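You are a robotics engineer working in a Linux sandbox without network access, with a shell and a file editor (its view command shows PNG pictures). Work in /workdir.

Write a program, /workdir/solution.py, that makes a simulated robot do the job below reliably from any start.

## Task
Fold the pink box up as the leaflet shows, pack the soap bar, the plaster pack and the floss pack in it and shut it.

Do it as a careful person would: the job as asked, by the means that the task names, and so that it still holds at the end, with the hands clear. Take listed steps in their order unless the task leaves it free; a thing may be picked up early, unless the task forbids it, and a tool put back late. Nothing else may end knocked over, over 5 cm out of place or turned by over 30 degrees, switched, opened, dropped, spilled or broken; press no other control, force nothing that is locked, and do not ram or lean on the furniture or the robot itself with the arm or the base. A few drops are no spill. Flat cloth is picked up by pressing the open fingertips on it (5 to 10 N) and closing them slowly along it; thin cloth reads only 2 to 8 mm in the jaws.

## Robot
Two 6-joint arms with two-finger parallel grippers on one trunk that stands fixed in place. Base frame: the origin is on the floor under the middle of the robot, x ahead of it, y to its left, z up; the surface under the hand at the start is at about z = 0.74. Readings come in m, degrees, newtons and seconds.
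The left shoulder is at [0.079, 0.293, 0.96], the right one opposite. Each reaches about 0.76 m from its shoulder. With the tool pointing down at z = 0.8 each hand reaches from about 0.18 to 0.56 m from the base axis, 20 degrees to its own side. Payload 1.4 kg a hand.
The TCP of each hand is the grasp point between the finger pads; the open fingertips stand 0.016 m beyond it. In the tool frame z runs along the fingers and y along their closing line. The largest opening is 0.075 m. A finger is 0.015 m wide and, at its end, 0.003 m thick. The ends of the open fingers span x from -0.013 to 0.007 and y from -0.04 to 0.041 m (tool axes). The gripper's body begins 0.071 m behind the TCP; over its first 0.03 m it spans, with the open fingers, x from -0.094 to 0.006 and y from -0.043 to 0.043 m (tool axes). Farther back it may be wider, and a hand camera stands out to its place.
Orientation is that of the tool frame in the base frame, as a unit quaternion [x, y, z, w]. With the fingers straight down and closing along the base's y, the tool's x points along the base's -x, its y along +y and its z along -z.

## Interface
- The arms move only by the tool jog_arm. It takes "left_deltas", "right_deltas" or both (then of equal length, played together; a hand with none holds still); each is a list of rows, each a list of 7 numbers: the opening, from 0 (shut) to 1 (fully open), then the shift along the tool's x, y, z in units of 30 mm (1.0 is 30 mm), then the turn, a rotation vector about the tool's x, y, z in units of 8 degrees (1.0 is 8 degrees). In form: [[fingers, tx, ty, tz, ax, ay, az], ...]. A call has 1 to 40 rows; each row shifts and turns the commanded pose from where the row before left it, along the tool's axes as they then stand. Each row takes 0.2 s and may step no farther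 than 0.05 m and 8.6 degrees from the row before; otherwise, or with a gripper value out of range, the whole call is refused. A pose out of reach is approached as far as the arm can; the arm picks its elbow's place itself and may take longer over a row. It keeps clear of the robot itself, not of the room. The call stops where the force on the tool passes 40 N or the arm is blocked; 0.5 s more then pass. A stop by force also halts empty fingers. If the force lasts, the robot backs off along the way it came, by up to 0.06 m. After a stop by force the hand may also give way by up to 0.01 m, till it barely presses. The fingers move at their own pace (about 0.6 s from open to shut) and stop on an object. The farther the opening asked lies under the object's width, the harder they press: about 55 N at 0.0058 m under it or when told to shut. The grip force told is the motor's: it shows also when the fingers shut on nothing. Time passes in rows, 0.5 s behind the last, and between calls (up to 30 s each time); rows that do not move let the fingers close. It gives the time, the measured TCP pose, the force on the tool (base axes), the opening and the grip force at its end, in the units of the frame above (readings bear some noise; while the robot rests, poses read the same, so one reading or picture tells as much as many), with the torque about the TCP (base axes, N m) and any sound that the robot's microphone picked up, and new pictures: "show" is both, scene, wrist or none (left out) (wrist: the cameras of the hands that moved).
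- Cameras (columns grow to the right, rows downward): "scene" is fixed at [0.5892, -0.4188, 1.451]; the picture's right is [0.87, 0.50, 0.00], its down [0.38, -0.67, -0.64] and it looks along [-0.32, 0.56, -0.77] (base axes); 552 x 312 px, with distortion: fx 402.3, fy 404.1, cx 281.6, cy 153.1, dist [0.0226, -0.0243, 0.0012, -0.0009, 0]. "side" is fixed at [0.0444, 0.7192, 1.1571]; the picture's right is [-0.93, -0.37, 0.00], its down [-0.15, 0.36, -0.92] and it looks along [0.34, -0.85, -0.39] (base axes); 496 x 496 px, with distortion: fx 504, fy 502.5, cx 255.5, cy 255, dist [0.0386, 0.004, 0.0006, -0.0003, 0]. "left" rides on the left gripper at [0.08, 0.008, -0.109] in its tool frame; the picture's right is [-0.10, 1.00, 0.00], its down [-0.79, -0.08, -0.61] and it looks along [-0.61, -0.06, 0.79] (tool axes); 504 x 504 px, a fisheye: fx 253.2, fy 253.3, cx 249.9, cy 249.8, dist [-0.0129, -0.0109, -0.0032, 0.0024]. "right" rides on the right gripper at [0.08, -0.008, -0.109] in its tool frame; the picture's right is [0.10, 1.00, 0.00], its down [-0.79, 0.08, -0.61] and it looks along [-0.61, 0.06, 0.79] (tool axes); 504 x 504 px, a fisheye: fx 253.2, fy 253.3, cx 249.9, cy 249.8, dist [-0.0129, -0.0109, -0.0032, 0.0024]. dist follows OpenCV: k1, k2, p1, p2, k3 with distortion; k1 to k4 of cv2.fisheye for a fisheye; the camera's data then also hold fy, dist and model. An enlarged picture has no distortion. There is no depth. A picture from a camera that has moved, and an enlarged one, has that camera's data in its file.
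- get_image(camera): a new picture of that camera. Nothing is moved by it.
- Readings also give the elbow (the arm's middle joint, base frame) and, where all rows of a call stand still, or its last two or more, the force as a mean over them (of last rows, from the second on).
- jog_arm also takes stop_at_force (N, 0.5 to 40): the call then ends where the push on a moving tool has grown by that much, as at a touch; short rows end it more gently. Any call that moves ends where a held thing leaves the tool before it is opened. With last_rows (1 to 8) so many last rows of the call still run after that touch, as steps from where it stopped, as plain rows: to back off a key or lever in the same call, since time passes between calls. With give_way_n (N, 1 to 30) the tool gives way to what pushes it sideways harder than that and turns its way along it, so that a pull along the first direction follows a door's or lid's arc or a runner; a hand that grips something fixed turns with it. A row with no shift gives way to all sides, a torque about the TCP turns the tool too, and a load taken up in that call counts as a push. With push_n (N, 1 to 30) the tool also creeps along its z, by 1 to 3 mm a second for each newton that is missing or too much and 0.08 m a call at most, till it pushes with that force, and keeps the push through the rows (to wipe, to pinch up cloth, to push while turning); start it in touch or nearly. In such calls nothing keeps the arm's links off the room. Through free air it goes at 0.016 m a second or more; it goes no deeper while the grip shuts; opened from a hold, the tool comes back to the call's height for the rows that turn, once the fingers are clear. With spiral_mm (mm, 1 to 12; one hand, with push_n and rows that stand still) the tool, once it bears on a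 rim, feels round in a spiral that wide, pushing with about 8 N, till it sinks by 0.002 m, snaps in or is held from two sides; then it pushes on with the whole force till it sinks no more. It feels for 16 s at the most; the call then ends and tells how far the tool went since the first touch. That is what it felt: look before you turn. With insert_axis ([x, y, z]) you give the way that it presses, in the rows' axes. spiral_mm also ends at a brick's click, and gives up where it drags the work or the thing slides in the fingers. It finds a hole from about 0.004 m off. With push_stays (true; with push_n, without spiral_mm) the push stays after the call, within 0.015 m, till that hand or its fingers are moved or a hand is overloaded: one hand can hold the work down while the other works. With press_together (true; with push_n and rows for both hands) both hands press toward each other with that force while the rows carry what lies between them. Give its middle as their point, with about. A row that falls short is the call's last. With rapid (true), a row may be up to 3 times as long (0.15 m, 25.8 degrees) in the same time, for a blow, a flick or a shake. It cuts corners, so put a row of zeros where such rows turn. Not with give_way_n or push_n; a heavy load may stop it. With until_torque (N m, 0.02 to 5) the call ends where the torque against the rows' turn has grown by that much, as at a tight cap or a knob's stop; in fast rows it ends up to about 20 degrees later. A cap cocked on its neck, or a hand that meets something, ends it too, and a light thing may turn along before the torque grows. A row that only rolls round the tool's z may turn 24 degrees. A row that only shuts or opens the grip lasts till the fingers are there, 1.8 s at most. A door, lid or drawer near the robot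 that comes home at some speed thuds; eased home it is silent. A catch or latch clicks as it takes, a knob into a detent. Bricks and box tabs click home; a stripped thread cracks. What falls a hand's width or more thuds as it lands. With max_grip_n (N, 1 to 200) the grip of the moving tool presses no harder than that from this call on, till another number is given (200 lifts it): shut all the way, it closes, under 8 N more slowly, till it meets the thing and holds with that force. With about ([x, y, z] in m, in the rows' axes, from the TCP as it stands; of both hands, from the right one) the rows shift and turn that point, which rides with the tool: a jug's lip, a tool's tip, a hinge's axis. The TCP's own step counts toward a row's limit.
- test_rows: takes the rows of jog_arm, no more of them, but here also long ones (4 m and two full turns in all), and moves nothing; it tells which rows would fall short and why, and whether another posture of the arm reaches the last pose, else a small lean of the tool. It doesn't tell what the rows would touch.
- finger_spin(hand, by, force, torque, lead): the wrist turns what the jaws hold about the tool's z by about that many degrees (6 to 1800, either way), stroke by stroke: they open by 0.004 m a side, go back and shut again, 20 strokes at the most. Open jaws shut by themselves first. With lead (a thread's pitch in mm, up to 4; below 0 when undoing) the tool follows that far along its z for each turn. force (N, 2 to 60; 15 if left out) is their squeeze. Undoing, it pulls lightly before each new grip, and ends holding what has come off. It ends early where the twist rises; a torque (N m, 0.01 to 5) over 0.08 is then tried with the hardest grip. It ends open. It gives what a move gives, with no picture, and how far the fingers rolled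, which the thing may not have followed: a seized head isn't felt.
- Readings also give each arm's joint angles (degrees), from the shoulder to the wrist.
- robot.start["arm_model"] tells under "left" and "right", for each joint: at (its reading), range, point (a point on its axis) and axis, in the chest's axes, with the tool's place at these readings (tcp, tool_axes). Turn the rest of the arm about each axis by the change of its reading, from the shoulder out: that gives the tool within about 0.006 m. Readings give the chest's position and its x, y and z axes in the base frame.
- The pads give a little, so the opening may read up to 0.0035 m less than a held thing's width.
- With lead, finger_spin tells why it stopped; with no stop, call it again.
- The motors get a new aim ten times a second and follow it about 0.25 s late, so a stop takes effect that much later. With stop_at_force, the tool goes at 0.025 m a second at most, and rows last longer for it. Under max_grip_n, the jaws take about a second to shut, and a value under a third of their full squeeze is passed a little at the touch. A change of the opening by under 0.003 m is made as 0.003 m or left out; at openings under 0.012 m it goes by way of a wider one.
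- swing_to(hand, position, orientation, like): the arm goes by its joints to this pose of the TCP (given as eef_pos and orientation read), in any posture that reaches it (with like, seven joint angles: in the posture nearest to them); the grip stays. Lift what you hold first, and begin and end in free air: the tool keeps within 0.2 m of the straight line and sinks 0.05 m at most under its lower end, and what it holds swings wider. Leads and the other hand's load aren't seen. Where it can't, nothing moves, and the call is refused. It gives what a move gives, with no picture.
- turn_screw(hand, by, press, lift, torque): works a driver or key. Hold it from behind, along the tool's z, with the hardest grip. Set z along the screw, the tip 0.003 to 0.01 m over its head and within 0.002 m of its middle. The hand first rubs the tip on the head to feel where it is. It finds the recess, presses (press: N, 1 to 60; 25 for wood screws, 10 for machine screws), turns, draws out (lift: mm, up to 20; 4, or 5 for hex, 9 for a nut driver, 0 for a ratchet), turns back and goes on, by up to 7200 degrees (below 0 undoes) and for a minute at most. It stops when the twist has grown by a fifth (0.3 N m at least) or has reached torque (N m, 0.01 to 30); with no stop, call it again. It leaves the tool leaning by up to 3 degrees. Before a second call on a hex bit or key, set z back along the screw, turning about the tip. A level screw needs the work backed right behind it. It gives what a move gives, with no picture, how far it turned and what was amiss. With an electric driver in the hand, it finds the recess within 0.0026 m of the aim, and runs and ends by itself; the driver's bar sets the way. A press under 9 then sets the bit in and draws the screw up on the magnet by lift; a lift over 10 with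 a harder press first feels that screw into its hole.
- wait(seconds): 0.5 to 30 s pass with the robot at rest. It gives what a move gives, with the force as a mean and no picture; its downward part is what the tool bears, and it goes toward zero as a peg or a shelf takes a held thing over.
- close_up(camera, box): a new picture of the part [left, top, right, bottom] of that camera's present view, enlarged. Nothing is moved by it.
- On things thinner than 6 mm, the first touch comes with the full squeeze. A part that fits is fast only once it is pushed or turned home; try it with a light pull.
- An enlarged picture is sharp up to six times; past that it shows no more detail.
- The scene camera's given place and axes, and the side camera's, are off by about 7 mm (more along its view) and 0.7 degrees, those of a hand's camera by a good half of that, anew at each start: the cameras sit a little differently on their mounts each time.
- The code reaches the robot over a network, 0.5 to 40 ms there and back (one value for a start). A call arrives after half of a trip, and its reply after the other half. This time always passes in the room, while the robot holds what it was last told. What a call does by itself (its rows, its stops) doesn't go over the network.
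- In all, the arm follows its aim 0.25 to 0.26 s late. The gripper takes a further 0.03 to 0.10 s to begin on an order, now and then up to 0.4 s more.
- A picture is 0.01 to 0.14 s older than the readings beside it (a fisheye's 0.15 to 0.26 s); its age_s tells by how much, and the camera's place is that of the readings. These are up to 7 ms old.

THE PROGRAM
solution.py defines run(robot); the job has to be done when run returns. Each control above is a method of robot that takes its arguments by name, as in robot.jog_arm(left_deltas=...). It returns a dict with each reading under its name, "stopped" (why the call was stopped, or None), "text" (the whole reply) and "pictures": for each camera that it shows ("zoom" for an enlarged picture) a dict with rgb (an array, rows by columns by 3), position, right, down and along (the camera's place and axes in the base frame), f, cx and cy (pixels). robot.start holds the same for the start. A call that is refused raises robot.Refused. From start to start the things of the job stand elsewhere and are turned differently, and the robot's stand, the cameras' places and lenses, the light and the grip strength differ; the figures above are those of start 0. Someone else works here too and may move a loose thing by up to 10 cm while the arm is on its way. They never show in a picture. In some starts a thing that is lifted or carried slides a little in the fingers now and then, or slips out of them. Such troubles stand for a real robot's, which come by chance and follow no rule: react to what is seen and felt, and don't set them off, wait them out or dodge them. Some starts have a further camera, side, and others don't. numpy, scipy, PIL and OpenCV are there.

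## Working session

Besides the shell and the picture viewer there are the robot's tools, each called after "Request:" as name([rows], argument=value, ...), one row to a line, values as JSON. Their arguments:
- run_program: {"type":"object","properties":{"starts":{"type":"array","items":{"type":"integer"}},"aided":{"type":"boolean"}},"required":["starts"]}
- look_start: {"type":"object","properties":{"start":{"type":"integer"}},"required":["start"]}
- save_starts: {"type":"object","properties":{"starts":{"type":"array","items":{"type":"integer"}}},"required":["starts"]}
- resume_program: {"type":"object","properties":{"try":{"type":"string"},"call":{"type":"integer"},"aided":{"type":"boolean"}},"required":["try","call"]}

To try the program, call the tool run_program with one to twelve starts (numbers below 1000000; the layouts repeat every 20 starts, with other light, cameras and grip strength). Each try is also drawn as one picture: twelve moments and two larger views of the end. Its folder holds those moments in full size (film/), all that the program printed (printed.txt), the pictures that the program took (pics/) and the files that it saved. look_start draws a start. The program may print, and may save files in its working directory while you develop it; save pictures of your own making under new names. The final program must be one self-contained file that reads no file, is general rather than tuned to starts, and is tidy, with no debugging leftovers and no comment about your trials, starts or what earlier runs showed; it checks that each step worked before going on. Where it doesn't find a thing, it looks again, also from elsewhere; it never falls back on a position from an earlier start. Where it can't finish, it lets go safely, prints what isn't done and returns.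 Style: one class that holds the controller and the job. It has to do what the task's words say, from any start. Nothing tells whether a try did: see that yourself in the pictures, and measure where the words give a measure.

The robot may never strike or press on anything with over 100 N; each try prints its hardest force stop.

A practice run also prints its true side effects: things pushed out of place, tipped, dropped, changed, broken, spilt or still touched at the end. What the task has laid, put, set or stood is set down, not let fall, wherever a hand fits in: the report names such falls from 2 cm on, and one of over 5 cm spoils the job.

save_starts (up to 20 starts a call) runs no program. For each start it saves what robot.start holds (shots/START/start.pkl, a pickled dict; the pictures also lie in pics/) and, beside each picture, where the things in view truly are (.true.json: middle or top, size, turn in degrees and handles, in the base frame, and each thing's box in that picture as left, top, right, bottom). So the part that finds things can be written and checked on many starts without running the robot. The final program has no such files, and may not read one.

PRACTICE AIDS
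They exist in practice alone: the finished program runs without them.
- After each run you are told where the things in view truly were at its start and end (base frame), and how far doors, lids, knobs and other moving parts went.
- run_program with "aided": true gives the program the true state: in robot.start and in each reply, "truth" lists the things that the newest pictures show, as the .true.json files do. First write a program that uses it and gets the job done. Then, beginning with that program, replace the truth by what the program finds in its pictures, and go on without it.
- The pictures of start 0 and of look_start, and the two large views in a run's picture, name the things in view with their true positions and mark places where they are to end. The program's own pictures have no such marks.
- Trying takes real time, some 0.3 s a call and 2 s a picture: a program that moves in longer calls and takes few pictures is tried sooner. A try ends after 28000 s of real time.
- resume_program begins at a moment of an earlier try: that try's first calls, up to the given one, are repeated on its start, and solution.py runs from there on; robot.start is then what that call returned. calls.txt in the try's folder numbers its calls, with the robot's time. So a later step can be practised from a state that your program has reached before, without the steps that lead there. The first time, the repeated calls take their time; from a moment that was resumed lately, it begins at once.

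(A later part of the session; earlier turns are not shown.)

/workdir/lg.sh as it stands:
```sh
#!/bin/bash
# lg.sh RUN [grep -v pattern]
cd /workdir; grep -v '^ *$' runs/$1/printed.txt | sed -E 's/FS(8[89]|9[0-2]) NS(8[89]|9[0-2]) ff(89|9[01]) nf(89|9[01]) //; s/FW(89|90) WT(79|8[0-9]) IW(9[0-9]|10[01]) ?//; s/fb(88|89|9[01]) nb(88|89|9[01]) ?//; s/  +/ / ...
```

Request:
run_program(starts=[40,41,42,43,47,50,51,53,57,59], aided=true)

```text
start 40: the program ran to its end; ended at 894 s after 573 calls; force stops 0; side effects: none; picture: runs/068_start40/film.png
truly, at the start (base frame, m): pink box middle [0.306, -0.026, 0.741], turned 0.0 degrees; soap bar middle [0.489, 0.173, 0.75], turned 87.0 degrees; pink box inside top [0.306, -0.024, 0.743], turned 0.0 degrees; plaster pack middle [0.505, -0.013, 0.749], turned -90.0 degrees; floss pack middle [0.5, -0.121, 0.749], turned -112.0 degrees; pink box inner wall middle [0.307, -0.187, 0.741], turned to 0.0 degrees (shut 90.0, open 0.0); pink box wall top middle [0.307, -0.16, 0.741], turned to -0.0 degrees (shut 90.0, open 0.0); pink box front wall middle [0.307, -0.132, 0.741], turned to -0.0 degrees (shut 90.0, open 0.0); pink box right front ear middle [0.418, -0.132, 0.741], turned to -0.0 degrees (shut 90.0, open 0.0); pink box back wall middle [0.305, 0.081, 0.741], turned to -0.0 degrees (shut 90.0, open 0.0); pink box lid middle [0.305, 0.182, 0.741], turned to 0.0 degrees (shut 90.0, open 0.0); pink box left front ear middle [0.196, -0.134, 0.741], turned to -0.0 degrees (shut 90.0, open 0.0); pink box right back ear middle [0.416, 0.081, 0.741], turned to 0.0 degrees (shut 90.0, open 0.0); pink box right lid wing middle [0.406, 0.185, 0.741], turned to 0.0 degrees (shut 90.0, open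 0.0); pink box right side middle [0.417, -0.025, 0.741], turned to 0.0 degrees (shut 90.0, open 0.0); pink box left back ear middle [0.194, 0.079, 0.741], turned to 0.0 degrees (shut 90.0, open 0.0)
truly, at the end (base frame, m): pink box middle [0.397, -0.028, 0.752], turned 2.0 degrees; soap bar middle [0.519, 0.077, 0.75], turned 79.0 degrees; pink box inside top [0.397, -0.026, 0.754], turned 2.0 degrees; plaster pack middle [0.505, -0.013, 0.749], turned -90.0 degrees; floss pack middle [0.5, -0.121, 0.749], turned -112.0 degrees; thread guard middle [0.237, -0.387, 0.762], turned 0.0 degrees; thread guard middle [0.323, -0.387, 0.756], turned 0.0 degrees; guard board middle [0.28, -0.43, 0.752], turned -90.0 degrees; thread guard middle [0.237, -0.473, 0.762], turned 0.0 degrees; thread guard middle [0.323, -0.473, 0.756], turned 0.0 degrees; pink box lid flap middle [0.388, 0.276, 0.755], turned to 0.6 degrees (shut 90.0, open 0.0); spare wheel middle [0.44, -0.37, 0.752], turned 0.0 degrees; pink box left lid wing middle [0.291, 0.18, 0.744], turned to 0.3 degrees (shut 90.0, open 0.0); pink box lid middle [0.391, 0.179, 0.754], turned to 0.5 degrees (shut 90.0, open 0.0); spare wheel middle [0.44, -0.495, 0.752], turned 0.0 degrees; pink box wall top middle [0.396, -0.142, 0.793], turned to 6.1 degrees (shut 90.0, open 0.0)
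truly, parts that move: pink box inner wall turns from 90 (shut) to 0 (open) degrees: 0 at the start, 0 to 134.3 on the way, 80.5 at the end; pink box wall top turns from 90 (shut) to 0 (open) degrees: -0 at the start, -0.4 to 23.5 on the way, 6.1 at the end; pink box front wall turns from 90 (shut) to 0 (open) degrees: -0 at the start, -0.1 to 90.7 on the way, 50.8 at the end; pink box right front ear turns from 90 (shut) to 0 (open) degrees: -0 at the start, -2.8 to 165.2 on the way, 86.5 at the end; pink box back wall turns from 90 (shut) to 0 (open) degrees: -0 at the start, -1.5 to 7.2 on the way, 0.6 at the end; pink box lid turns from 90 (shut) to 0 (open) degrees: 0 at the start, -0.5 to 6 on the way, 0.5 at the end; pink box left front ear turns from 90 (shut) to 0 (open) degrees: -0 at the start, -5.9 to 167.9 on the way, 86.5 at the end; pink box right back ear turns from 90 (shut) to 0 (open) degrees: 0 at the start, -2.8 to 165.8 on the way, 94.4 at the end

start 41: the program ran to its end; ended at 1527 s after 945 calls; force stops 0; side effects: none; picture: runs/068_start41/film.png
truly, at the start (base frame, m): pink box middle [0.3, 0.032, 0.741], turned 161.0 degrees; soap bar middle [0.501, 0.209, 0.75], turned -96.0 degrees; pink box inside top [0.299, 0.03, 0.743], turned 161.0 degrees; plaster pack middle [0.493, -0.046, 0.749], turned -54.0 degrees; floss pack middle [0.444, -0.157, 0.749], turned -81.0 degrees; pink box front wall middle [0.334, 0.132, 0.741], turned to -0.0 degrees (shut 90.0, open 0.0); pink box wall top middle [0.343, 0.159, 0.741], turned to -0.0 degrees (shut 90.0, open 0.0); pink box left back ear middle [0.371, -0.104, 0.741], turned to 0.0 degrees (shut 90.0, open 0.0); pink box back wall middle [0.266, -0.069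, 0.741], turned to -0.0 degrees (shut 90.0, open 0.0); pink box inner wall middle [0.352, 0.185, 0.741], turned to 0.0 degrees (shut 90.0, open 0.0); pink box right front ear middle [0.229, 0.169, 0.741], turned to -0.0 degrees (shut 90.0, open 0.0); pink box left lid wing middle [0.328, -0.2, 0.741], turned to 0.0 degrees (shut 90.0, open 0.0); pink box lid middle [0.233, -0.164, 0.741], turned to 0.0 degrees (shut 90.0, open 0.0); pink box right side middle [0.194, 0.068, 0.741], turned to 0.0 degrees (shut 90.0, open 0.0); pink box left front ear middle [0.439, 0.098, 0.741], turned to -0.0 degrees (shut 90.0, open 0.0); pink box left side middle [0.405, -0.004, 0.741], turned to -0.0 degrees (shut 90.0, open 0.0)
truly, at the end (base frame, m): pink box middle [0.342, 0.036, 0.741], turned -180.0 degrees; soap bar middle [0.338, 0.001, 0.753], turned -1.0 degrees; pink box inside top [0.342, 0.034, 0.743], turned -180.0 degrees; plaster pack middle [0.309, 0.061, 0.752], turned 1.0 degrees; floss pack middle [0.378, 0.06, 0.752], turned -180.0 degrees; thread guard middle [0.323, -0.387, 0.756], turned 0.0 degrees; thread guard middle [0.237, -0.387, 0.762], turned 0.0 degrees; guard board middle [0.28, -0.43, 0.752], turned -90.0 degrees; thread guard middle [0.323, -0.473, 0.756], turned 0.0 degrees; thread guard middle [0.237, -0.473, 0.762], turned 0.0 degrees; spare wheel middle [0.44, -0.37, 0.752], turned 0.0 degrees; spare wheel middle [0.44, -0.495, 0.752], turned 0.0 degrees; pink box wall top middle [0.342, 0.115, 0.791], turned to 78.9 degrees (shut 90.0, open 0.0); pink box right front ear middle [0.284, 0.114, 0.766], turned to 89.6 degrees (shut 90.0, open 0.0); pink box front wall middle [0.342, 0.118, 0.766], turned to 89.5 degrees (shut 90.0, open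 0.0); pink box inner wall middle [0.342, 0.111, 0.768], turned to 100.1 degrees (shut 90.0, open 0.0)
truly, parts that move: pink box front wall turns from 90 (shut) to 0 (open) degrees: -0 at the start, -0.1 to 90.8 on the way, 89.5 at the end; pink box wall top turns from 90 (shut) to 0 (open) degrees: -0 at the start, -0.7 to 80.7 on the way, 78.9 at the end; pink box left back ear turns from 90 (shut) to 0 (open) degrees: 0 at the start, -2.5 to 162.4 on the way, 89.5 at the end; pink box back wall turns from 90 (shut) to 0 (open) degrees: -0 at the start, -0.6 to 90.6 on the way, 87.6 at the end; pink box inner wall turns from 90 (shut) to 0 (open) degrees: 0 at the start, -0.2 to 126.4 on the way, 100.1 at the end; pink box right front ear turns from 90 (shut) to 0 (open) degrees: -0 at the start, -4.7 to 164.9 on the way, 89.6 at the end; pink box left lid wing turns from 90 (shut) to 0 (open) degrees: 0 at the start, 0 to 159.4 on the way, 93 at the end; pink box lid turns from 90 (shut) to 0 (open) degrees: 0 at the start, -0.3 to 94.9 on the way, 94.9 at the end

start 42: the program ran to its end; ended at 1505 s after 935 calls; force stops 0; side effects: none; picture: runs/068_start42/film.png
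truly, at the start (base frame, m): pink box middle [0.304, -0.175, 0.741], turned 6.0 degrees; soap bar middle [0.504, 0.048, 0.75], turned -94.0 degrees; pink box inside top [0.304, -0.174, 0.743], turned 6.0 degrees; plaster pack middle [0.5, -0.296, 0.749], turned 111.0 degrees; floss pack middle [0.489, -0.121, 0.749], turned -79.0 degrees; pink box lid middle [0.284, 0.031, 0.741], turned to 0.0 degrees (shut 90.0, open 0.0); pink box left lid wing middle [0.184, 0.024, 0.741], turned to 0.0 degrees (shut 90.0, open 0.0); pink box lid flap middle [0.275, 0.127, 0.741], turned to 0.0 degrees (shut 90.0, open 0.0); pink box back wall middle [0.294, -0.07, 0.741], turned to -0.0 degrees (shut 90.0, open 0.0); pink box right lid wing middle [0.384, 0.044, 0.741], turned to 0.0 degrees (shut 90.0, open 0.0); pink box left back ear middle [0.184, -0.081, 0.741], turned to 0.0 degrees (shut 90.0, open 0.0); pink box right back ear middle [0.405, -0.059, 0.741], turned to 0.0 degrees (shut 90.0, open 0.0); pink box front wall middle [0.315, -0.281, 0.741], turned to -0.0 degrees (shut 90.0, open 0.0); pink box wall top middle [0.317, -0.309, 0.741], turned to -0.0 degrees (shut 90.0, open 0.0); pink box inner wall middle [0.32, -0.336, 0.741], turned to 0.0 degrees (shut 90.0, open 0.0); pink box left front ear middle [0.204, -0.293, 0.741], turned to -0.0 degrees (shut 90.0, open 0.0)
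truly, at the end (base frame, m): pink box middle [0.343, -0.035, 0.741], turned 0.0 degrees; soap bar middle [0.34, -0.002, 0.753], turned 179.0 degrees; pink box inside top [0.343, -0.033, 0.743], turned 0.0 degrees; plaster pack middle [0.31, -0.063, 0.752], turned -179.0 degrees; floss pack middle [0.38, -0.063, 0.752], turned -179.0 degrees; thread guard middle [0.323, -0.487, 0.756], turned 0.0 degrees; thread guard middle [0.237, -0.487, 0.762], turned 0.0 degrees; guard board middle [0.28, -0.53, 0.752], turned -90.0 degrees; spare wheel middle [0.44, -0.47, 0.752], turned 0.0 degrees; thread guard middle [0.323, -0.573, 0.756], turned 0.0 degrees; thread guard middle [0.237, -0.573, 0.762], turned 0.0 degrees; pink box wall top middle [0.344, -0.113, 0.791], turned to 79.8 degrees (shut 90.0, open 0.0); teal t-shirt middle [0.395, 0.562, 0.761], its own corners (two of the hem, then the upper outer ends) [[0.339, 0.517, 0.757], [0.342, 0.549, 0.741], [0.398, 0.534, 0.741], [0.341, 0.666, 0.741]], the middle of its top edge [0.429, 0.578, 0.744], 23% lying open; pink box left front ear middle [0.286, -0.114, 0.766], turned to 89.6 degrees (shut 90.0, open 0.0); pink box front wall middle [0.344, -0.117, 0.766], turned to 89.5 degrees (shut 90.0, open 0.0); pink box inner wall middle [0.344, -0.11, 0.768], turned to 99.2 degrees (shut 90.0, open 0.0)
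truly, parts that move: pink box lid turns from 90 (shut) to 0 (open) degrees: 0 at the start, -0.3 to 94.9 on the way, 94.9 at the end; pink box left lid wing turns from 90 (shut) to 0 (open) degrees: 0 at the start, 0 to 159.2 on the way, 92.9 at the end; pink box lid flap turns from 90 (shut) to 0 (open) degrees: 0 at the start, 0 to 110.4 on the way, 84.9 at the end; pink box back wall turns from 90 (shut) to 0 (open) degrees: -0 at the start, -1.1 to 90.7 on the way, 87.6 at the end; pink box right lid wing turns from 90 (shut) to 0 (open) degrees: 0 at the start, 0 to 155.3 on the way, 90.6 at the end; pink box left back ear turns from 90 (shut) to 0 (open) degrees: 0 at the start, -4.9 to 163.2 on the way, 89.7 at the end; pink box right back ear turns from 90 (shut) to 0 (open) degrees: 0 at the start, -3.6 to 166.9 on the way, 89.5 at the end; pink box front wall turns from 90 (shut) to 0 (open) degrees: -0 at the start, -0.1 to 90.8 on the way, 89.5 at the end

start 43: the program ran to its end; ended at 1473 s after 916 calls; force stops 1, the hardest at 40 N; side effects: none; picture: runs/068_start43/film.png
truly, at the start (base frame, m): pink box middle [0.285, 0.048, 0.741], turned -9.0 degrees; soap bar middle [0.502, 0.144, 0.75], turned -87.0 degrees; pink box inside top [0.286, 0.05, 0.743], turned -9.0 degrees; plaster pack middle [0.475, -0.045, 0.749], turned -83.0 degrees; floss pack middle [0.43, -0.157, 0.749], turned -116.0 degrees; pink box back wall middle [0.302, 0.153, 0.741], turned to -0.0 degrees (shut 90.0, open 0.0); pink box right back ear middle [0.411, 0.135, 0.741], turned to 0.0 degrees (shut 90.0, open 0.0); pink box right side middle [0.395, 0.031, 0.741], turned to 0.0 degrees (shut 90.0, open 0.0); pink box left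 back ear middle [0.192, 0.17, 0.741], turned to 0.0 degrees (shut 90.0, open 0.0); pink box lid middle [0.318, 0.253, 0.741], turned to 0.0 degrees (shut 90.0, open 0.0); thread guard middle [0.237, -0.473, 0.762], turned 0.0 degrees; pink box left side middle [0.175, 0.066, 0.741], turned to 0.0 degrees (shut 90.0, open 0.0); thread guard middle [0.323, -0.473, 0.756], turned 0.0 degrees; thread guard middle [0.237, -0.387, 0.762], turned 0.0 degrees; pink box right lid wing middle [0.418, 0.24, 0.741], turned to 0.0 degrees (shut 90.0, open 0.0); guard board middle [0.28, -0.43, 0.752], turned -90.0 degrees
truly, at the end (base frame, m): pink box middle [0.333, -0.043, 0.741], turned -1.0 degrees; soap bar middle [0.331, -0.003, 0.753], turned 0.0 degrees; pink box inside top [0.333, -0.042, 0.743], turned -1.0 degrees; plaster pack middle [0.3, -0.07, 0.752], turned 180.0 degrees; floss pack middle [0.367, -0.072, 0.752], turned 179.0 degrees; thread guard middle [0.237, -0.387, 0.762], turned 0.0 degrees; thread guard middle [0.323, -0.387, 0.756], turned 0.0 degrees; guard board middle [0.28, -0.43, 0.752], turned -90.0 degrees; thread guard middle [0.237, -0.473, 0.762], turned 0.0 degrees; thread guard middle [0.323, -0.473, 0.756], turned 0.0 degrees; spare wheel middle [0.44, -0.37, 0.752], turned 0.0 degrees; spare wheel middle [0.44, -0.495, 0.752], turned 0.0 degrees; pink box wall top middle [0.333, -0.122, 0.791], turned to 81.7 degrees (shut 90.0, open 0.0); pink box left front ear middle [0.275, -0.121, 0.766], turned to 89.6 degrees (shut 90.0, open 0.0); pink box front wall middle [0.332, -0.125, 0.766], turned to 89.5 degrees (shut 90.0, open 0.0); pink box inner wall middle [0.333, -0.118, 0.767], turned to 97.4 degrees (shut 90.0, open 0.0)
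truly, parts that move: pink box back wall turns from 90 (shut) to 0 (open) degrees: -0 at the start, -0.5 to 90.7 on the way, 87.6 at the end; pink box right back ear turns from 90 (shut) to 0 (open) degrees: 0 at the start, -3.7 to 166 on the way, 89.5 at the end; pink box right side turns from 90 (shut) to 0 (open) degrees: 0 at the start, 0 to 136.3 on the way, 90.6 at the end; pink box left back ear turns from 90 (shut) to 0 (open) degrees: 0 at the start, -4.8 to 161.5 on the way, 89.6 at the end; pink box lid turns from 90 (shut) to 0 (open) degrees: 0 at the start, -0.4 to 94.9 on the way, 94.9 at the end; pink box left side turns from 90 (shut) to 0 (open) degrees: 0 at the start, 0 to 136.9 on the way, 89.7 at the end; pink box right lid wing turns from 90 (shut) to 0 (open) degrees: 0 at the start, 0 to 158.1 on the way, 92.3 at the end; pink box lid flap turns from 90 (shut) to 0 (open) degrees: 0 at the start, 0 to 107 on the way, 84.8 at the end

start 47: the program ran to its end; ended at 1559 s after 971 calls; force stops 0; side effects: none; picture: runs/068_start47/film.png
truly, at the start (base frame, m): pink box middle [0.272, 0.03, 0.741], turned 17.0 degrees; soap bar middle [0.498, 0.164, 0.75], turned -96.0 degrees; pink box inside top [0.272, 0.031, 0.743], turned 17.0 degrees; plaster pack middle [0.497, 0.064, 0.749], turned -101.0 degrees; floss pack middle [0.455, -0.178, 0.749], turned -124.0 degrees; pink box inner wall middle [0.32, -0.125, 0.741], turned to -0.0 degrees (shut 90.0, open 0.0); pink box wall top middle [0.312, -0.098, 0.741], turned to -0.0 degrees (shut 90.0, open 0.0); pink box front wall middle [0.304, -0.072, 0.741], turned to -0.0 degrees (shut 90.0, open 0.0); pink box left front ear middle [0.198, -0.106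, 0.741], turned to -0.0 degrees (shut 90.0, open 0.0); pink box right front ear middle [0.41, -0.04, 0.741], turned to -0.0 degrees (shut 90.0, open 0.0); pink box right back ear middle [0.347, 0.164, 0.741], turned to 0.0 degrees (shut 90.0, open 0.0); pink box back wall middle [0.24, 0.131, 0.741], turned to -0.0 degrees (shut 90.0, open 0.0); pink box right lid wing middle [0.306, 0.261, 0.741], turned to 0.0 degrees (shut 90.0, open 0.0); pink box lid middle [0.21, 0.227, 0.741], turned to -0.0 degrees (shut 90.0, open 0.0); pink box left side middle [0.166, -0.004, 0.741], turned to 0.0 degrees (shut 90.0, open 0.0); pink box right side middle [0.378, 0.063, 0.741], turned to 0.0 degrees (shut 90.0, open 0.0)
truly, at the end (base frame, m): pink box middle [0.34, -0.043, 0.741], turned 1.0 degrees; soap bar middle [0.336, -0.001, 0.753], turned 1.0 degrees; pink box inside top [0.34, -0.041, 0.743], turned 1.0 degrees; plaster pack middle [0.305, -0.066, 0.752], turned 2.0 degrees; floss pack middle [0.376, -0.075, 0.752], turned -179.0 degrees; thread guard middle [0.237, -0.387, 0.762], turned 0.0 degrees; thread guard middle [0.323, -0.387, 0.756], turned 0.0 degrees; guard board middle [0.28, -0.43, 0.752], turned -90.0 degrees; thread guard middle [0.237, -0.473, 0.762], turned 0.0 degrees; thread guard middle [0.323, -0.473, 0.756], turned 0.0 degrees; spare wheel middle [0.44, -0.37, 0.752], turned 0.0 degrees; spare wheel middle [0.44, -0.495, 0.752], turned 0.0 degrees; pink box wall top middle [0.342, -0.122, 0.791], turned to 83.2 degrees (shut 90.0, open 0.0); pink box left front ear middle [0.285, -0.123, 0.766], turned to 89.6 degrees (shut 90.0, open 0.0); pink box front wall middle [0.342, -0.125, 0.766], turned to 89.5 degrees (shut 90.0, open 0.0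); pink box inner wall middle [0.342, -0.118, 0.767], turned to 95.9 degrees (shut 90.0, open 0.0)
truly, parts that move: pink box inner wall turns from 90 (shut) to 0 (open) degrees: -0 at the start, -0 to 126.1 on the way, 95.9 at the end; pink box wall top turns from 90 (shut) to 0 (open) degrees: -0 at the start, -0.3 to 83.8 on the way, 83.2 at the end; pink box front wall turns from 90 (shut) to 0 (open) degrees: -0 at the start, -0.1 to 90.8 on the way, 89.5 at the end; pink box left front ear turns from 90 (shut) to 0 (open) degrees: -0 at the start, -6.2 to 165.8 on the way, 89.6 at the end; pink box right front ear turns from 90 (shut) to 0 (open) degrees: -0 at the start, -2.5 to 167.4 on the way, 89.6 at the end; pink box right back ear turns from 90 (shut) to 0 (open) degrees: 0 at the start, -2.5 to 163.2 on the way, 89.8 at the end; pink box back wall turns from 90 (shut) to 0 (open) degrees: -0 at the start, -1 to 90.7 on the way, 87.6 at the end; pink box right lid wing turns from 90 (shut) to 0 (open) degrees: 0 at the start, 0 to 152.3 on the way, 89 at the end

start 50: the program ran to its end; ended at 1463 s after 894 calls; force stops 1, the hardest at 40 N; side effects: none; picture: runs/068_start50/film.png
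truly, at the start (base frame, m): pink box middle [0.356, -0.039, 0.741], turned 28.0 degrees; soap bar middle [0.549, 0.044, 0.75], turned -102.0 degrees; pink box inside top [0.356, -0.038, 0.743], turned 28.0 degrees; plaster pack middle [0.561, -0.1, 0.749], turned -90.0 degrees; floss pack middle [0.492, -0.272, 0.749], turned 1.0 degrees; pink box back wall middle [0.306, 0.054, 0.741], turned to -0.0 degrees (shut 90.0, open 0.0); pink box right back ear middle [0.405, 0.106, 0.741], turned to 0.0 degrees (shut 90.0, open 0.0); pink box lid middle [0.259, 0.144, 0.741], turned to -0.0 degrees (shut 90.0, open 0.0); pink box right lid wing middle [0.346, 0.194, 0.741], turned to 0.0 degrees (shut 90.0, open 0.0); pink box left back ear middle [0.209, 0.002, 0.741], turned to 0.0 degrees (shut 90.0, open 0.0); pink box right side middle [0.454, 0.013, 0.741], turned to 0.0 degrees (shut 90.0, open 0.0); pink box left front ear middle [0.309, -0.186, 0.741], turned to -0.0 degrees (shut 90.0, open 0.0); pink box left lid wing middle [0.168, 0.099, 0.741], turned to 0.0 degrees (shut 90.0, open 0.0); pink box left side middle [0.258, -0.092, 0.741], turned to 0.0 degrees (shut 90.0, open 0.0); pink box lid flap middle [0.214, 0.229, 0.741], turned to 0.0 degrees (shut 90.0, open 0.0); pink box front wall middle [0.406, -0.133, 0.741], turned to -0.0 degrees (shut 90.0, open 0.0)
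truly, at the end (base frame, m): pink box middle [0.364, -0.03, 0.741], turned 1.0 degrees; soap bar middle [0.359, 0.013, 0.753], turned 0.0 degrees; pink box inside top [0.364, -0.029, 0.743], turned 1.0 degrees; plaster pack middle [0.328, -0.06, 0.752], turned -179.0 degrees; floss pack middle [0.4, -0.057, 0.752], turned 1.0 degrees; thread guard middle [0.287, -0.537, 0.762], turned 0.0 degrees; thread guard middle [0.373, -0.537, 0.756], turned 0.0 degrees; teal t-shirt middle [0.445, 0.512, 0.761], its own corners (two of the hem, then the upper outer ends) [[0.389, 0.467, 0.756], [0.392, 0.499, 0.741], [0.448, 0.484, 0.741], [0.391, 0.616, 0.741]], the middle of its top edge [0.479, 0.528, 0.744], 23% lying open; pink box wall top middle [0.366, -0.109, 0.791], turned to 79.8 degrees (shut 90.0, open 0.0); pink box left front ear middle [0.308, -0.11, 0.766], turned to 89.6 degrees (shut 90.0, open 0.0); guard board middle [0.33, -0.58, 0.752], turned -90.0 degrees; pink box front wall middle [0.366, -0.112, 0.766], turned to 89.5 degrees (shut 90.0, open 0.0); pink box inner wall middle [0.366, -0.105, 0.768], turned to 99.2 degrees (shut 90.0, open 0.0); pink box lid flap middle [0.365, -0.1, 0.764], turned to 84.9 degrees (shut 90.0, open 0.0); spare wheel middle [0.49, -0.52, 0.752], turned 0.0 degrees; thread guard middle [0.287, -0.623, 0.762], turned 0.0 degrees
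truly, parts that move: pink box back wall turns from 90 (shut) to 0 (open) degrees: -0 at the start, -1.9 to 90.7 on the way, 87.6 at the end; pink box right back ear turns from 90 (shut) to 0 (open) degrees: 0 at the start, -1.7 to 165.2 on the way, 89.5 at the end; pink box lid turns from 90 (shut) to 0 (open) degrees: -0 at the start, -0.5 to 94.9 on the way, 94.9 at the end; pink box right lid wing turns from 90 (shut) to 0 (open) degrees: 0 at the start, 0 to 158.4 on the way, 92.5 at the end; pink box left back ear turns from 90 (shut) to 0 (open) degrees: 0 at the start, -3.2 to 162.8 on the way, 89.7 at the end; pink box right side turns from 90 (shut) to 0 (open) degrees: 0 at the start, 0 to 135.2 on the way, 90.8 at the end; pink box left front ear turns from 90 (shut) to 0 (open) degrees: -0 at the start, -3.2 to 164.3 on the way, 89.6 at the end; pink box left lid wing turns from 90 (shut) to 0 (open) degrees: 0 at the start, 0 to 158.5 on the way, 92 at the end

start 51: the program ran to its end; ended at 1676 s after 971 calls; force stops 0; side effects: none; picture: runs/068_start51/film.png
truly, at the start (base frame, m): pink box middle [0.471, 0.019, 0.741], turned 14.0 degrees; soap bar middle [0.65, 0.125, 0.75], turned -75.0 degrees; pink box inside top [0.471, 0.021, 0.743], turned 14.0 degrees; plaster pack middle [0.661, -0.05, 0.749], turned -90.0 degrees; floss pack middle [0.617, -0.254, 0.749], turned 51.0 degrees; pink box left lid wing middle [0.322, 0.199, 0.741], turned to 0.0 degrees (shut 90.0, open 0.0); pink box left back ear middle [0.338, 0.095, 0.741], turned to 0.0 degrees (shut 90.0, open 0.0); pink box lid middle [0.421, 0.22, 0.741], turned to 0.0 degrees (shut 90.0, open 0.0); pink box back wall middle [0.445, 0.122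, 0.741], turned to -0.0 degrees (shut 90.0, open 0.0); pink box lid flap middle [0.398, 0.314, 0.741], turned to 0.0 degrees (shut 90.0, open 0.0); pink box left side middle [0.363, -0.008, 0.741], turned to 0.0 degrees (shut 90.0, open 0.0); pink box right lid wing middle [0.518, 0.248, 0.741], turned to 0.0 degrees (shut 90.0, open 0.0); pink box right back ear middle [0.553, 0.148, 0.741], turned to 0.0 degrees (shut 90.0, open 0.0); pink box left front ear middle [0.389, -0.112, 0.741], turned to -0.0 degrees (shut 90.0, open 0.0); pink box right side middle [0.579, 0.046, 0.741], turned to 0.0 degrees (shut 90.0, open 0.0); pink box wall top middle [0.504, -0.111, 0.741], turned to -0.0 degrees (shut 90.0, open 0.0)
truly, at the end (base frame, m): pink box middle [0.398, -0.038, 0.741], turned 0.0 degrees; soap bar middle [0.393, 0.004, 0.753], turned 0.0 degrees; pink box inside top [0.398, -0.036, 0.743], turned 0.0 degrees; plaster pack middle [0.36, -0.059, 0.752], turned -2.0 degrees; floss pack middle [0.431, -0.065, 0.752], turned 1.0 degrees; thread guard middle [0.387, -0.487, 0.762], turned 0.0 degrees; thread guard middle [0.473, -0.487, 0.756], turned 0.0 degrees; guard board middle [0.43, -0.53, 0.752], turned -90.0 degrees; thread guard middle [0.387, -0.573, 0.762], turned 0.0 degrees; pink box wall top middle [0.398, -0.116, 0.791], turned to 82.2 degrees (shut 90.0, open 0.0); pink box left front ear middle [0.341, -0.116, 0.766], turned to 89.6 degrees (shut 90.0, open 0.0); pink box front wall middle [0.398, -0.12, 0.766], turned to 89.5 degrees (shut 90.0, open 0.0); pink box inner wall middle [0.398, -0.112, 0.767], turned to 96.9 degrees (shut 90.0, open 0.0); pink box lid flap middle [0.398, -0.108, 0.764], turned to 84.9 degrees (shut 90.0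, open 0.0); thread guard middle [0.473, -0.573, 0.756], turned 0.0 degrees; pink box right front ear middle [0.455, -0.116, 0.765], turned to 89.6 degrees (shut 90.0, open 0.0)
truly, parts that move: pink box left lid wing turns from 90 (shut) to 0 (open) degrees: 0 at the start, 0 to 157.9 on the way, 91.5 at the end; pink box left back ear turns from 90 (shut) to 0 (open) degrees: 0 at the start, -4.1 to 161.1 on the way, 89.7 at the end; pink box lid turns from 90 (shut) to 0 (open) degrees: 0 at the start, -1.4 to 94.9 on the way, 94.9 at the end; pink box back wall turns from 90 (shut) to 0 (open) degrees: -0 at the start, -1 to 90.7 on the way, 87.6 at the end; pink box lid flap turns from 90 (shut) to 0 (open) degrees: 0 at the start, 0 to 108.2 on the way, 84.9 at the end; pink box left side turns from 90 (shut) to 0 (open) degrees: 0 at the start, 0 to 136.5 on the way, 89.7 at the end; pink box right lid wing turns from 90 (shut) to 0 (open) degrees: 0 at the start, 0 to 153 on the way, 89 at the end; pink box right back ear turns from 90 (shut) to 0 (open) degrees: 0 at the start, -2.6 to 167.5 on the way, 90 at the end

start 53: the program ran to its end; ended at 1847 s after 1088 calls; force stops 0; side effects: none; picture: runs/068_start53/film.png
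truly, at the start (base frame, m): pink box middle [0.444, -0.187, 0.741], turned 15.0 degrees; soap bar middle [0.65, 0.018, 0.75], turned -101.0 degrees; pink box inside top [0.444, -0.185, 0.743], turned 15.0 degrees; plaster pack middle [0.644, 0.134, 0.749], turned 22.0 degrees; floss pack middle [0.633, -0.109, 0.749], turned -99.0 degrees; pink box left side middle [0.337, -0.217, 0.741], turned to 0.0 degrees (shut 90.0, open 0.0); pink box lid flap middle [0.363, 0.106, 0.741], turned to 0.0 degrees (shut 90.0, open 0.0); pink box left front ear middle [0.366, -0.32, 0.741], turned to -0.0 degrees (shut 90.0, open 0.0); pink box left lid wing middle [0.291, -0.011, 0.741], turned to 0.0 degrees (shut 90.0, open 0.0); pink box front wall middle [0.472, -0.29, 0.741], turned to -0.0 degrees (shut 90.0, open 0.0); pink box lid middle [0.389, 0.013, 0.741], turned to -0.0 degrees (shut 90.0, open 0.0); pink box wall top middle [0.48, -0.316, 0.741], turned to -0.0 degrees (shut 90.0, open 0.0); pink box left back ear middle [0.309, -0.115, 0.741], turned to 0.0 degrees (shut 90.0, open 0.0); pink box inner wall middle [0.487, -0.343, 0.741], turned to -0.0 degrees (shut 90.0, open 0.0); pink box back wall middle [0.416, -0.085, 0.741], turned to -0.0 degrees (shut 90.0, open 0.0); pink box right lid wing middle [0.485, 0.043, 0.741], turned to 0.0 degrees (shut 90.0, open 0.0)
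truly, at the end (base frame, m): pink box middle [0.399, -0.035, 0.741], turned 1.0 degrees; soap bar middle [0.392, 0.002, 0.753], turned -179.0 degrees; pink box inside top [0.398, -0.033, 0.743], turned 1.0 degrees; plaster pack middle [0.365, -0.058, 0.752], turned 1.0 degrees; floss pack middle [0.438, -0.063, 0.752], turned -92.0 degrees; thread guard middle [0.387, -0.537, 0.762], turned 0.0 degrees; pink box wall top middle [0.4, -0.114, 0.791], turned to 82.0 degrees (shut 90.0, open 0.0); pink box left front ear middle [0.342, -0.114, 0.766], turned to 89.6 degrees (shut 90.0, open 0.0); pink box front wall middle [0.4, -0.117, 0.766], turned to 89.5 degrees (shut 90.0, open 0.0); thread guard middle [0.473, -0.537, 0.756], turned 0.0 degrees; pink box inner wall middle [0.4, -0.11, 0.767], turned to 97.0 degrees (shut 90.0, open 0.0); pink box lid flap middle [0.399, -0.105, 0.764], turned to 84.9 degrees (shut 90.0, open 0.0); guard board middle [0.43, -0.58, 0.752], turned -90.0 degrees; thread guard middle [0.387, -0.623, 0.762], turned 0.0 degrees; teal t-shirt middle [0.545, 0.513, 0.762], its own corners (two of the hem, then the upper outer ends) [[0.489, 0.467, 0.756], [0.492, 0.499, 0.741], [0.548, 0.484, 0.741], [0.491, 0.616, 0.741]], the middle of its top edge [0.579, 0.528, 0.744], 23% lying open; pink box left side middle [0.312, -0.036, 0.766], turned to 89.7 degrees (shut 90.0, open 0.0)
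truly, parts that move: pink box left side turns from 90 (shut) to 0 (open) degrees: 0 at the start, 0 to 136.9 on the way, 89.7 at the end; pink box lid flap turns from 90 (shut) to 0 (open) degrees: 0 at the start, 0 to 108.5 on the way, 84.9 at the end; pink box left front ear turns from 90 (shut) to 0 (open) degrees: -0 at the start, -5 to 165.2 on the way, 89.6 at the end; pink box left lid wing turns from 90 (shut) to 0 (open) degrees: 0 at the start, 0 to 159.1 on the way, 92.5 at the end; pink box front wall turns from 90 (shut) to 0 (open) degrees: -0 at the start, -0.1 to 90.8 on the way, 89.5 at the end; pink box lid turns from 90 (shut) to 0 (open) degrees: -0 at the start, -0.1 to 94.9 on the way, 94.9 at the end; pink box wall top turns from 90 (shut) to 0 (open) degrees: -0 at the start, -0.3 to 82.5 on the way, 82 at the end; pink box left back ear turns from 90 (shut) to 0 (open) degrees: 0 at the start, -5 to 161.3 on the way, 89.7 at the end

start 57: the program ran to its end; ended at 858 s after 525 calls; force stops 1, the hardest at 40 N; side effects: none; picture: runs/068_start57/film.png
truly, at the start (base frame, m): pink box middle [0.322, -0.004, 0.741], turned 10.0 degrees; soap bar middle [0.502, 0.074, 0.75], turned -99.0 degrees; pink box inside top [0.322, -0.002, 0.743], turned 10.0 degrees; plaster pack middle [0.51, -0.026, 0.749], turned -94.0 degrees; floss pack middle [0.47, -0.231, 0.749], turned -68.0 degrees; pink box inner wall middle [0.349, -0.163, 0.741], turned to 0.0 degrees (shut 90.0, open 0.0); pink box back wall middle [0.304, 0.101, 0.741], turned to -0.0 degrees (shut 90.0, open 0.0); pink box wall top middle [0.345, -0.136, 0.741], turned to -0.0 degrees (shut 90.0, open 0.0); pink box front wall middle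 [0.34, -0.109, 0.741], turned to -0.0 degrees (shut 90.0, open 0.0); pink box lid middle [0.287, 0.2, 0.741], turned to 0.0 degrees (shut 90.0, open 0.0); pink box right back ear middle [0.413, 0.119, 0.741], turned to 0.0 degrees (shut 90.0, open 0.0); pink box right lid wing middle [0.386, 0.221, 0.741], turned to 0.0 degrees (shut 90.0, open 0.0); pink box right front ear middle [0.45, -0.091, 0.741], turned to -0.0 degrees (shut 90.0, open 0.0); pink box left back ear middle [0.195, 0.081, 0.741], turned to 0.0 degrees (shut 90.0, open 0.0); pink box left lid wing middle [0.187, 0.186, 0.741], turned to 0.0 degrees (shut 90.0, open 0.0); pink box left front ear middle [0.231, -0.129, 0.741], turned to -0.0 degrees (shut 90.0, open 0.0)
truly, at the end (base frame, m): pink box middle [0.346, 0.006, 0.742], turned 12.0 degrees; soap bar middle [0.508, 0.077, 0.75], turned -93.0 degrees; pink box inside top [0.345, 0.008, 0.743], turned 12.0 degrees; plaster pack middle [0.527, -0.015, 0.749], turned -90.0 degrees; floss pack middle [0.47, -0.231, 0.749], turned -68.0 degrees; pink box lid flap middle [0.285, 0.304, 0.742], turned to 0.0 degrees (shut 90.0, open 0.0); thread guard middle [0.323, -0.487, 0.756], turned 0.0 degrees; thread guard middle [0.237, -0.487, 0.762], turned 0.0 degrees; pink box lid middle [0.304, 0.209, 0.741], turned to -0.0 degrees (shut 90.0, open 0.0); guard board middle [0.28, -0.53, 0.752], turned -90.0 degrees; pink box right lid wing middle [0.403, 0.232, 0.742], turned to 0.5 degrees (shut 90.0, open 0.0); spare wheel middle [0.44, -0.47, 0.752], turned 0.0 degrees; pink box left lid wing middle [0.205, 0.192, 0.742], turned to 0.0 degrees (shut 90.0, open 0.0); thread guard middle [0.323, -0.573, 0.756], turned 0.0 degrees; thread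 guard middle [0.237, -0.573, 0.762], turned 0.0 degrees; teal t-shirt middle [0.395, 0.563, 0.762], its own corners (two of the hem, then the upper outer ends) [[0.339, 0.517, 0.756], [0.342, 0.549, 0.741], [0.398, 0.534, 0.741], [0.341, 0.666, 0.741]], the middle of its top edge [0.429, 0.578, 0.744], 23% lying open
truly, parts that move: pink box inner wall turns from 90 (shut) to 0 (open) degrees: 0 at the start, 0 to 0 on the way, 0 at the end; pink box back wall turns from 90 (shut) to 0 (open) degrees: -0 at the start, -0 to 0.2 on the way, 0 at the end; pink box wall top turns from 90 (shut) to 0 (open) degrees: -0 at the start, -0.1 to -0 on the way, -0.1 at the end; pink box front wall turns from 90 (shut) to 0 (open) degrees: -0 at the start, -0 to 0.2 on the way, 0.1 at the end; pink box lid turns from 90 (shut) to 0 (open) degrees: 0 at the start, 0 to 0 on the way, -0 at the end; pink box right back ear turns from 90 (shut) to 0 (open) degrees: 0 at the start, 0 to 1.1 on the way, 0.7 at the end; pink box right lid wing turns from 90 (shut) to 0 (open) degrees: 0 at the start, 0 to 0.6 on the way, 0.5 at the end; pink box right front ear turns from 90 (shut) to 0 (open) degrees: -0 at the start, -0 to 0.5 on the way, 0.2 at the end

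start 59: the program ran to its end; ended at 1348 s after 845 calls; force stops 0; side effects: none; picture: runs/068_start59/film.png
truly, at the start (base frame, m): pink box middle [0.319, 0.059, 0.741], turned 11.0 degrees; soap bar middle [0.499, 0.205, 0.75], turned 111.0 degrees; pink box inside top [0.319, 0.061, 0.743], turned 11.0 degrees; plaster pack middle [0.512, 0.072, 0.749], turned -91.0 degrees; floss pack middle [0.508, -0.044, 0.749], turned -74.0 degrees; pink box inner wall middle [0.349, -0.1, 0.741], turned to 0.0 degrees (shut 90.0, open 0.0); pink box wall top middle [0.344, -0.073, 0.741], turned to -0.0 degrees (shut 90.0, open 0.0); pink box back wall middle [0.299, 0.164, 0.741], turned to -0.0 degrees (shut 90.0, open 0.0); pink box front wall middle [0.339, -0.045, 0.741], turned to -0.0 degrees (shut 90.0, open 0.0); pink box left front ear middle [0.23, -0.067, 0.741], turned to -0.0 degrees (shut 90.0, open 0.0); pink box left back ear middle [0.19, 0.142, 0.741], turned to 0.0 degrees (shut 90.0, open 0.0); pink box lid middle [0.28, 0.263, 0.741], turned to 0.0 degrees (shut 90.0, open 0.0); pink box right back ear middle [0.408, 0.184, 0.741], turned to 0.0 degrees (shut 90.0, open 0.0); pink box right front ear middle [0.448, -0.025, 0.741], turned to -0.0 degrees (shut 90.0, open 0.0); pink box left side middle [0.21, 0.038, 0.741], turned to 0.0 degrees (shut 90.0, open 0.0); pink box left lid wing middle [0.18, 0.247, 0.741], turned to 0.0 degrees (shut 90.0, open 0.0)
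truly, at the end (base frame, m): pink box middle [0.346, -0.032, 0.741], turned 1.0 degrees; soap bar middle [0.343, 0.01, 0.753], turned -179.0 degrees; pink box inside top [0.346, -0.03, 0.743], turned 1.0 degrees; plaster pack middle [0.311, -0.055, 0.752], turned 1.0 degrees; floss pack middle [0.385, -0.061, 0.752], turned -179.0 degrees; thread guard middle [0.323, -0.387, 0.756], turned 0.0 degrees; thread guard middle [0.237, -0.387, 0.762], turned 0.0 degrees; guard board middle [0.28, -0.43, 0.752], turned -90.0 degrees; thread guard middle [0.323, -0.473, 0.756], turned 0.0 degrees; thread guard middle [0.237, -0.473, 0.762], turned 0.0 degrees; spare wheel middle [0.44, -0.37, 0.752], turned 0.0 degrees; spare wheel middle [0.44, -0.495, 0.752], turned 0.0 degrees; pink box wall top middle [0.347, -0.11, 0.791], turned to 78.6 degrees (shut 90.0, open 0.0); pink box left front ear middle [0.29, -0.111, 0.766], turned to 89.6 degrees (shut 90.0, open 0.0); pink box front wall middle [0.347, -0.114, 0.766], turned to 89.5 degrees (shut 90.0, open 0.0); pink box inner wall middle [0.347, -0.107, 0.768], turned to 100.4 degrees (shut 90.0, open 0.0)
truly, parts that move: pink box inner wall turns from 90 (shut) to 0 (open) degrees: 0 at the start, -0.1 to 125.9 on the way, 100.4 at the end; pink box wall top turns from 90 (shut) to 0 (open) degrees: -0 at the start, -0.3 to 80.3 on the way, 78.6 at the end; pink box back wall turns from 90 (shut) to 0 (open) degrees: -0 at the start, -2.3 to 90.7 on the way, 87.6 at the end; pink box front wall turns from 90 (shut) to 0 (open) degrees: -0 at the start, -0.1 to 90.8 on the way, 89.5 at the end; pink box left front ear turns from 90 (shut) to 0 (open) degrees: -0 at the start, -3.3 to 166.5 on the way, 89.6 at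 the end; pink box left back ear turns from 90 (shut) to 0 (open) degrees: 0 at the start, -3.3 to 161.7 on the way, 89.7 at the end; pink box lid turns from 90 (shut) to 0 (open) degrees: 0 at the start, -0.3 to 94.9 on the way, 94.9 at the end; pink box right back ear turns from 90 (shut) to 0 (open) degrees: 0 at the start, -1.8 to 166.5 on the way, 89.5 at the end
```

```bash
cd /workdir && for n in 41 42 43 47 50 51 53 59; do echo $n $(W=200 ./lg.sh 068_start$n | grep -E '^Mishap|DONE|stopped in' | grep -v 'held thing' | cut -c1-90 | tr '\n' ' '); done; W=170 ./lg.sh 068_start57 | grep -v 'held thing' | sed -n '/CKPT cal/,$p' | grep -v 'look #' | head -50; python3 dev/pin2.py 068_start57
```

```text
41 Mishap: the far side does not come off the table. 1232.4 #769 press_on: L[-1.7 186.2 6.5] w0.0 g38 F[0 0 0] box(343 62 -173.0 t0) fb92 nb92 DONE
42 Mishap: the far side does not come off the table. DONE
43 221.0 #135 pinch_lift: R[104. -58.9 11.5] w54.7 g0 F[1 1 0] box(292 49 -8.0 t0) FS9 stoppe Mishap: the far side does not come off the table. DONE
47 Mishap: the far side does not come off the table. Mishap: the box is not where it was. DONE
50 301.1 #183 pinch_lift: R[-103.2 -55.9 12.8] w59.7 g0 F[0 1 0] box(368 -18 1.0 t0) FS79 NS5 DONE
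51 Mishap: the box is not where it was. DONE
53 Mishap: the near side does not come off the table. Mishap: the far side does not come off the table. DONE
59 DONE
 80.3 #56 CKPT cal: box(322 -4 10.0 t0) 
244.0 #152 jaws: R[130.2 -48.1 4.8] w0.0 g0 F[1 1 2] box(340 -2 12.0 t1) FS2 fb1 stopped in row 1 (right hand): the force on the tool passed its limit at 40 N (the readin
251.8 #160 MISHAP Failed ['fold_sides', 'crease', 'crease', 'start_fold']: box(334 1 10.0 t0) FS5 fb1
Mishap: the far side does not come off the table.
 find_box #178 err[-3.2 -0.5 0. ] 0.0
447.2 #279 MISHAP Failed ['fold_sides', 'crease', 'crease', 'start_fold']: box(344 3 11.0 t0) FS8 fb1
Mishap: the far side does not come off the table.
 find_box #295 err[-2.6 -0.8 0. ] 0.1
642.5 #394 MISHAP Failed ['fold_sides', 'crease', 'crease', 'start_fold']: box(347 4 12.0 t0) FS8
Mishap: the far side does not come off the table.
 find_box #410 err[-3.3 -0.5 0. ] -0.7
845.8 #515 MISHAP Failed ['fold_sides', 'crease', 'crease', 'start_fold']: box(346 6 12.0 t0) FS7
Mishap: the far side does not come off the table.
NOT DONE sides
start57 #59 fs 0>3 w69/F27 w63/F27 w62/F19 w45/F16
start57 #78 fs 3>6 w69/F27 w61/F27 w42/F17
start57 #95 fs 6>7 w69/F27 w62/F27 w48/F13
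start57 #112 fs 7>7 w69/F27 w63/F26 w48/F17
start57 #129 fs 7>7 w69/F26 w64/F27 w49/F18
start57 #146 fs 7>5 w69/F29 w0/F2!the force on th
start57 #181 fs 5>8 w69/F27 w62/F26 w50/F19
start57 #198 fs 8>8 w69/F27 w64/F27 w48/F18
start57 #215 fs 8>5 w69/F27 w62/F26 w50/F17
start57 #232 fs 5>8 w69/F26 w63/F26 w47/F18
start57 #248 fs 8>8 w69/F28 w62/F27 w42/F17
start57 #265 ns 0>0 w69/F28 w64/F26 w54/F19
start57 #298 fs 8>9 w69/F27 w65/F27 w43/F17
start57 #315 fs 9>9 w69/F26 w64/F26 w34/F18
start57 #332 fs 9>9 w69/F27 w62/F27 w53/F14
start57 #348 fs 9>8 w69/F26 w64/F27 w45/F18
start57 #364 fs 8>10 w69/F26 w66/F27 w54/F18
start57 #380 fs 10>8 w69/F27 w64/F27 w55/F18
start57 #413 fs 8>9 w69/F28 w65/F28 w56/F18
start57 #430 fs 9>10 w69/F26 w63/F28 w46/F18
start57 #447 fs 10>8 w69/F26 w64/F26 w58/F19
start57 #464 fs 8>10 w69/F27 w66/F27 w46/F17
start57 #481 fs 10>7 w69/F27 w62/F27 w37/F17
start57 #498 fs 7>7 w69/F27 w64/F27 w56/F18 w46/F15 w13/F0!the held thing 
```

```bash
cd /workdir; python3 dev/pin2.py 068_start{40,41,42,43,47,50,51,53,59} | awk '{print $1,$3,$4,$6,$7,$8,$9}' | cut -c6-60 | paste - - | head -50
```

```text
40 fs 0>7 w68/F28 w67/F20 w55/F17 	40 fs 7>10 w66/F29 w64/F22 w2/F13 
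40 fs 10>14 w66/F29 w59/F20 w46/F16 w45/F13	40 ns 0>7 w63/F30 w62/F21 w49/F17 
40 ns 7>13 w64/F29 w62/F20 w51/F14 w45/F15	40 ns 13>22 w63/F30 w60/F21 w45/F15 w44/F13
41 fs -0>2 w63/F26 w62/F19  	41 fs 2>5 w62/F27 w61/F19 w29/F16 
41 fs 5>6 w61/F27 w48/F18  	41 fs 6>7 w63/F27 w53/F17  
41 fs 7>8 w63/F28 w50/F20  	41 fs 8>8 w63/F27 w55/F15  
41 fs 8>13 w62/F27 w57/F17 w46/F15 w45/F11	41 fs 13>20 w62/F28 w55/F18 w45/F16 w44/F11
41 ns 0>8 w65/F25 w64/F19 w50/F12 	41 ns 8>12 w65/F27 w63/F18 w46/F16 w45/F13
41 ns 12>17 w63/F27 w57/F19 w46/F16 w45/F11	42 fs 0>6 w60/F27 w59/F22 w44/F15 
42 fs 6>7 w66/F29 w63/F15 w12/F15 	42 fs 7>8 w62/F28 w58/F18  
42 fs 8>8 w65/F27 w62/F19 w46/F11 w12/F-1!the	42 fs 8>8 w64/F29 w60/F16 w5/F10 
42 fs 8>8 w63/F28 w56/F18  	42 fs 8>8 w64/F29 w61/F18 w45/F14 w29/F0!the
42 fs 8>13 w61/F28 w59/F16 w46/F15 w45/F11	42 fs 13>20 w60/F28 w53/F12 w45/F14 w44/F10
42 ns 0>8 w63/F29 w63/F21 w52/F18 	42 ns 8>19 w65/F28 w61/F20 w45/F15 w45/F12
43 fs 0>7 w66/F29 w64/F21 w49/F17 	43 fs 7>6 w66/F28 w60/F19 w0/F14 
43 fs 6>6 w66/F28 w54/F22  	43 fs 6>9 w66/F28 w56/F20  
43 fs 9>9 w66/F28 w55/F0!the force on	43 fs 9>13 w65/F28 w49/F19 w46/F15 w45/F12
43 fs 13>20 w64/F28 w56/F23 w46/F17 w45/F11	43 ns 0>6 w67/F27 w66/F18 w50/F15 
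43 ns 6>14 w63/F28 w59/F19 w45/F16 w45/F13	47 fs 0>3 w66/F28 w51/F18  
47 fs 3>5 w67/F29 w59/F17  	47 ns 0>0 w66/F28 w56/F20  
47 fs 5>6 w65/F27 w37/F19  	47 fs 6>6 w66/F28 w62/F15 w0/F12 
47 fs 6>13 w66/F29 w58/F16 w45/F15 w43/F9	47 fs 13>23 w65/F29 w58/F19 w45/F16 w44/F11
47 ns 0>7 w64/F27 w62/F19 w53/F17 	47 ns 7>8 w65/F28 w63/F18 w30/F15 
47 ns 8>12 w63/F28 w60/F20 w50/F16 w45/F12	47 ns 12>20 w64/F27 w58/F21 w45/F15 w45/F11
50 fs 0>5 w63/F26 w62/F18 w44/F15 	50 fs 5>10 w64/F26 w62/F20 w45/F15 
50 fs 10>14 w63/F26 w46/F18 w46/F16 w45/F10	50 ns 0>2 w65/F26 w63/F18  
50 ns 2>5 w64/F28 w63/F19 w60/F0!the force	50 ns 5>6 w65/F25 w35/F16  
50 ns 6>7 w65/F26 w44/F16  	50 ns 7>10 w65/F24 w63/F18 w52/F14 
50 ns 10>16 w63/F26 w46/F18 w46/F15 w45/F11	51 ns 0>11 w62/F27 w55/F17 w45/F16 w45/F12
51 ns 11>16 w59/F27 w49/F20 w45/F15 w44/F14	51 ns 16>28 w60/F26 w50/F15 w44/F17 w43/F13
51 fs 0>2 w66/F27 w50/F19  	51 fs 2>5 w65/F27 w64/F19 w47/F16 
51 fs 5>7 w64/F26 w55/F18  	51 fs 7>7 w65/F27 w38/F17  
51 fs 7>13 w61/F27 w58/F19 w46/F16 w45/F12	51 fs 13>19 w62/F27 w52/F21 w45/F15 w44/F12
53 ns 0>0 w63/F27 w52/F14  	53 ns 0>1 w62/F25 w61/F16 w5/F12 
53 ns 1>0 w62/F26 w32/F16  	53 ns 0>2 w63/F26 w56/F16  
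53 fs 0>0 w63/F24 w50/F18  	53 ns 2>2 w62/F26 w57/F18 w2/F10 
53 ns 2>3 w64/F24 w61/F17 w6/F9 	53 ns 3>14 w64/F25 w60/F17 w46/F13 w45/F10
53 ns 14>22 w62/F27 w53/F22 w45/F14 w44/F12	53 fs 0>2 w64/F28 w54/F18  
53 fs 2>3 w62/F27 w54/F18  	53 fs 3>3 w64/F26 w50/F19  
53 fs 3>4 w62/F28 w42/F18  	53 fs 4>4 w61/F26 w49/F19  
53 fs 4>10 w65/F27 w60/F20 w46/F12 w11/F0!the	53 fs 10>22 w64/F28 w49/F17 w45/F15 w43/F10
59 fs 0>5 w63/F26 w62/F19 w29/F16 	59 fs 5>17 w62/F26 w53/F17 w46/F16 w45/F12
59 ns 0>4 w66/F28 w63/F20 w20/F12 	59 ns 4>10 w65/F26 w64/F18 w56/F14 
59 ns 10>18 w64/F28 w57/F18 w45/F16 w43/F13	
```

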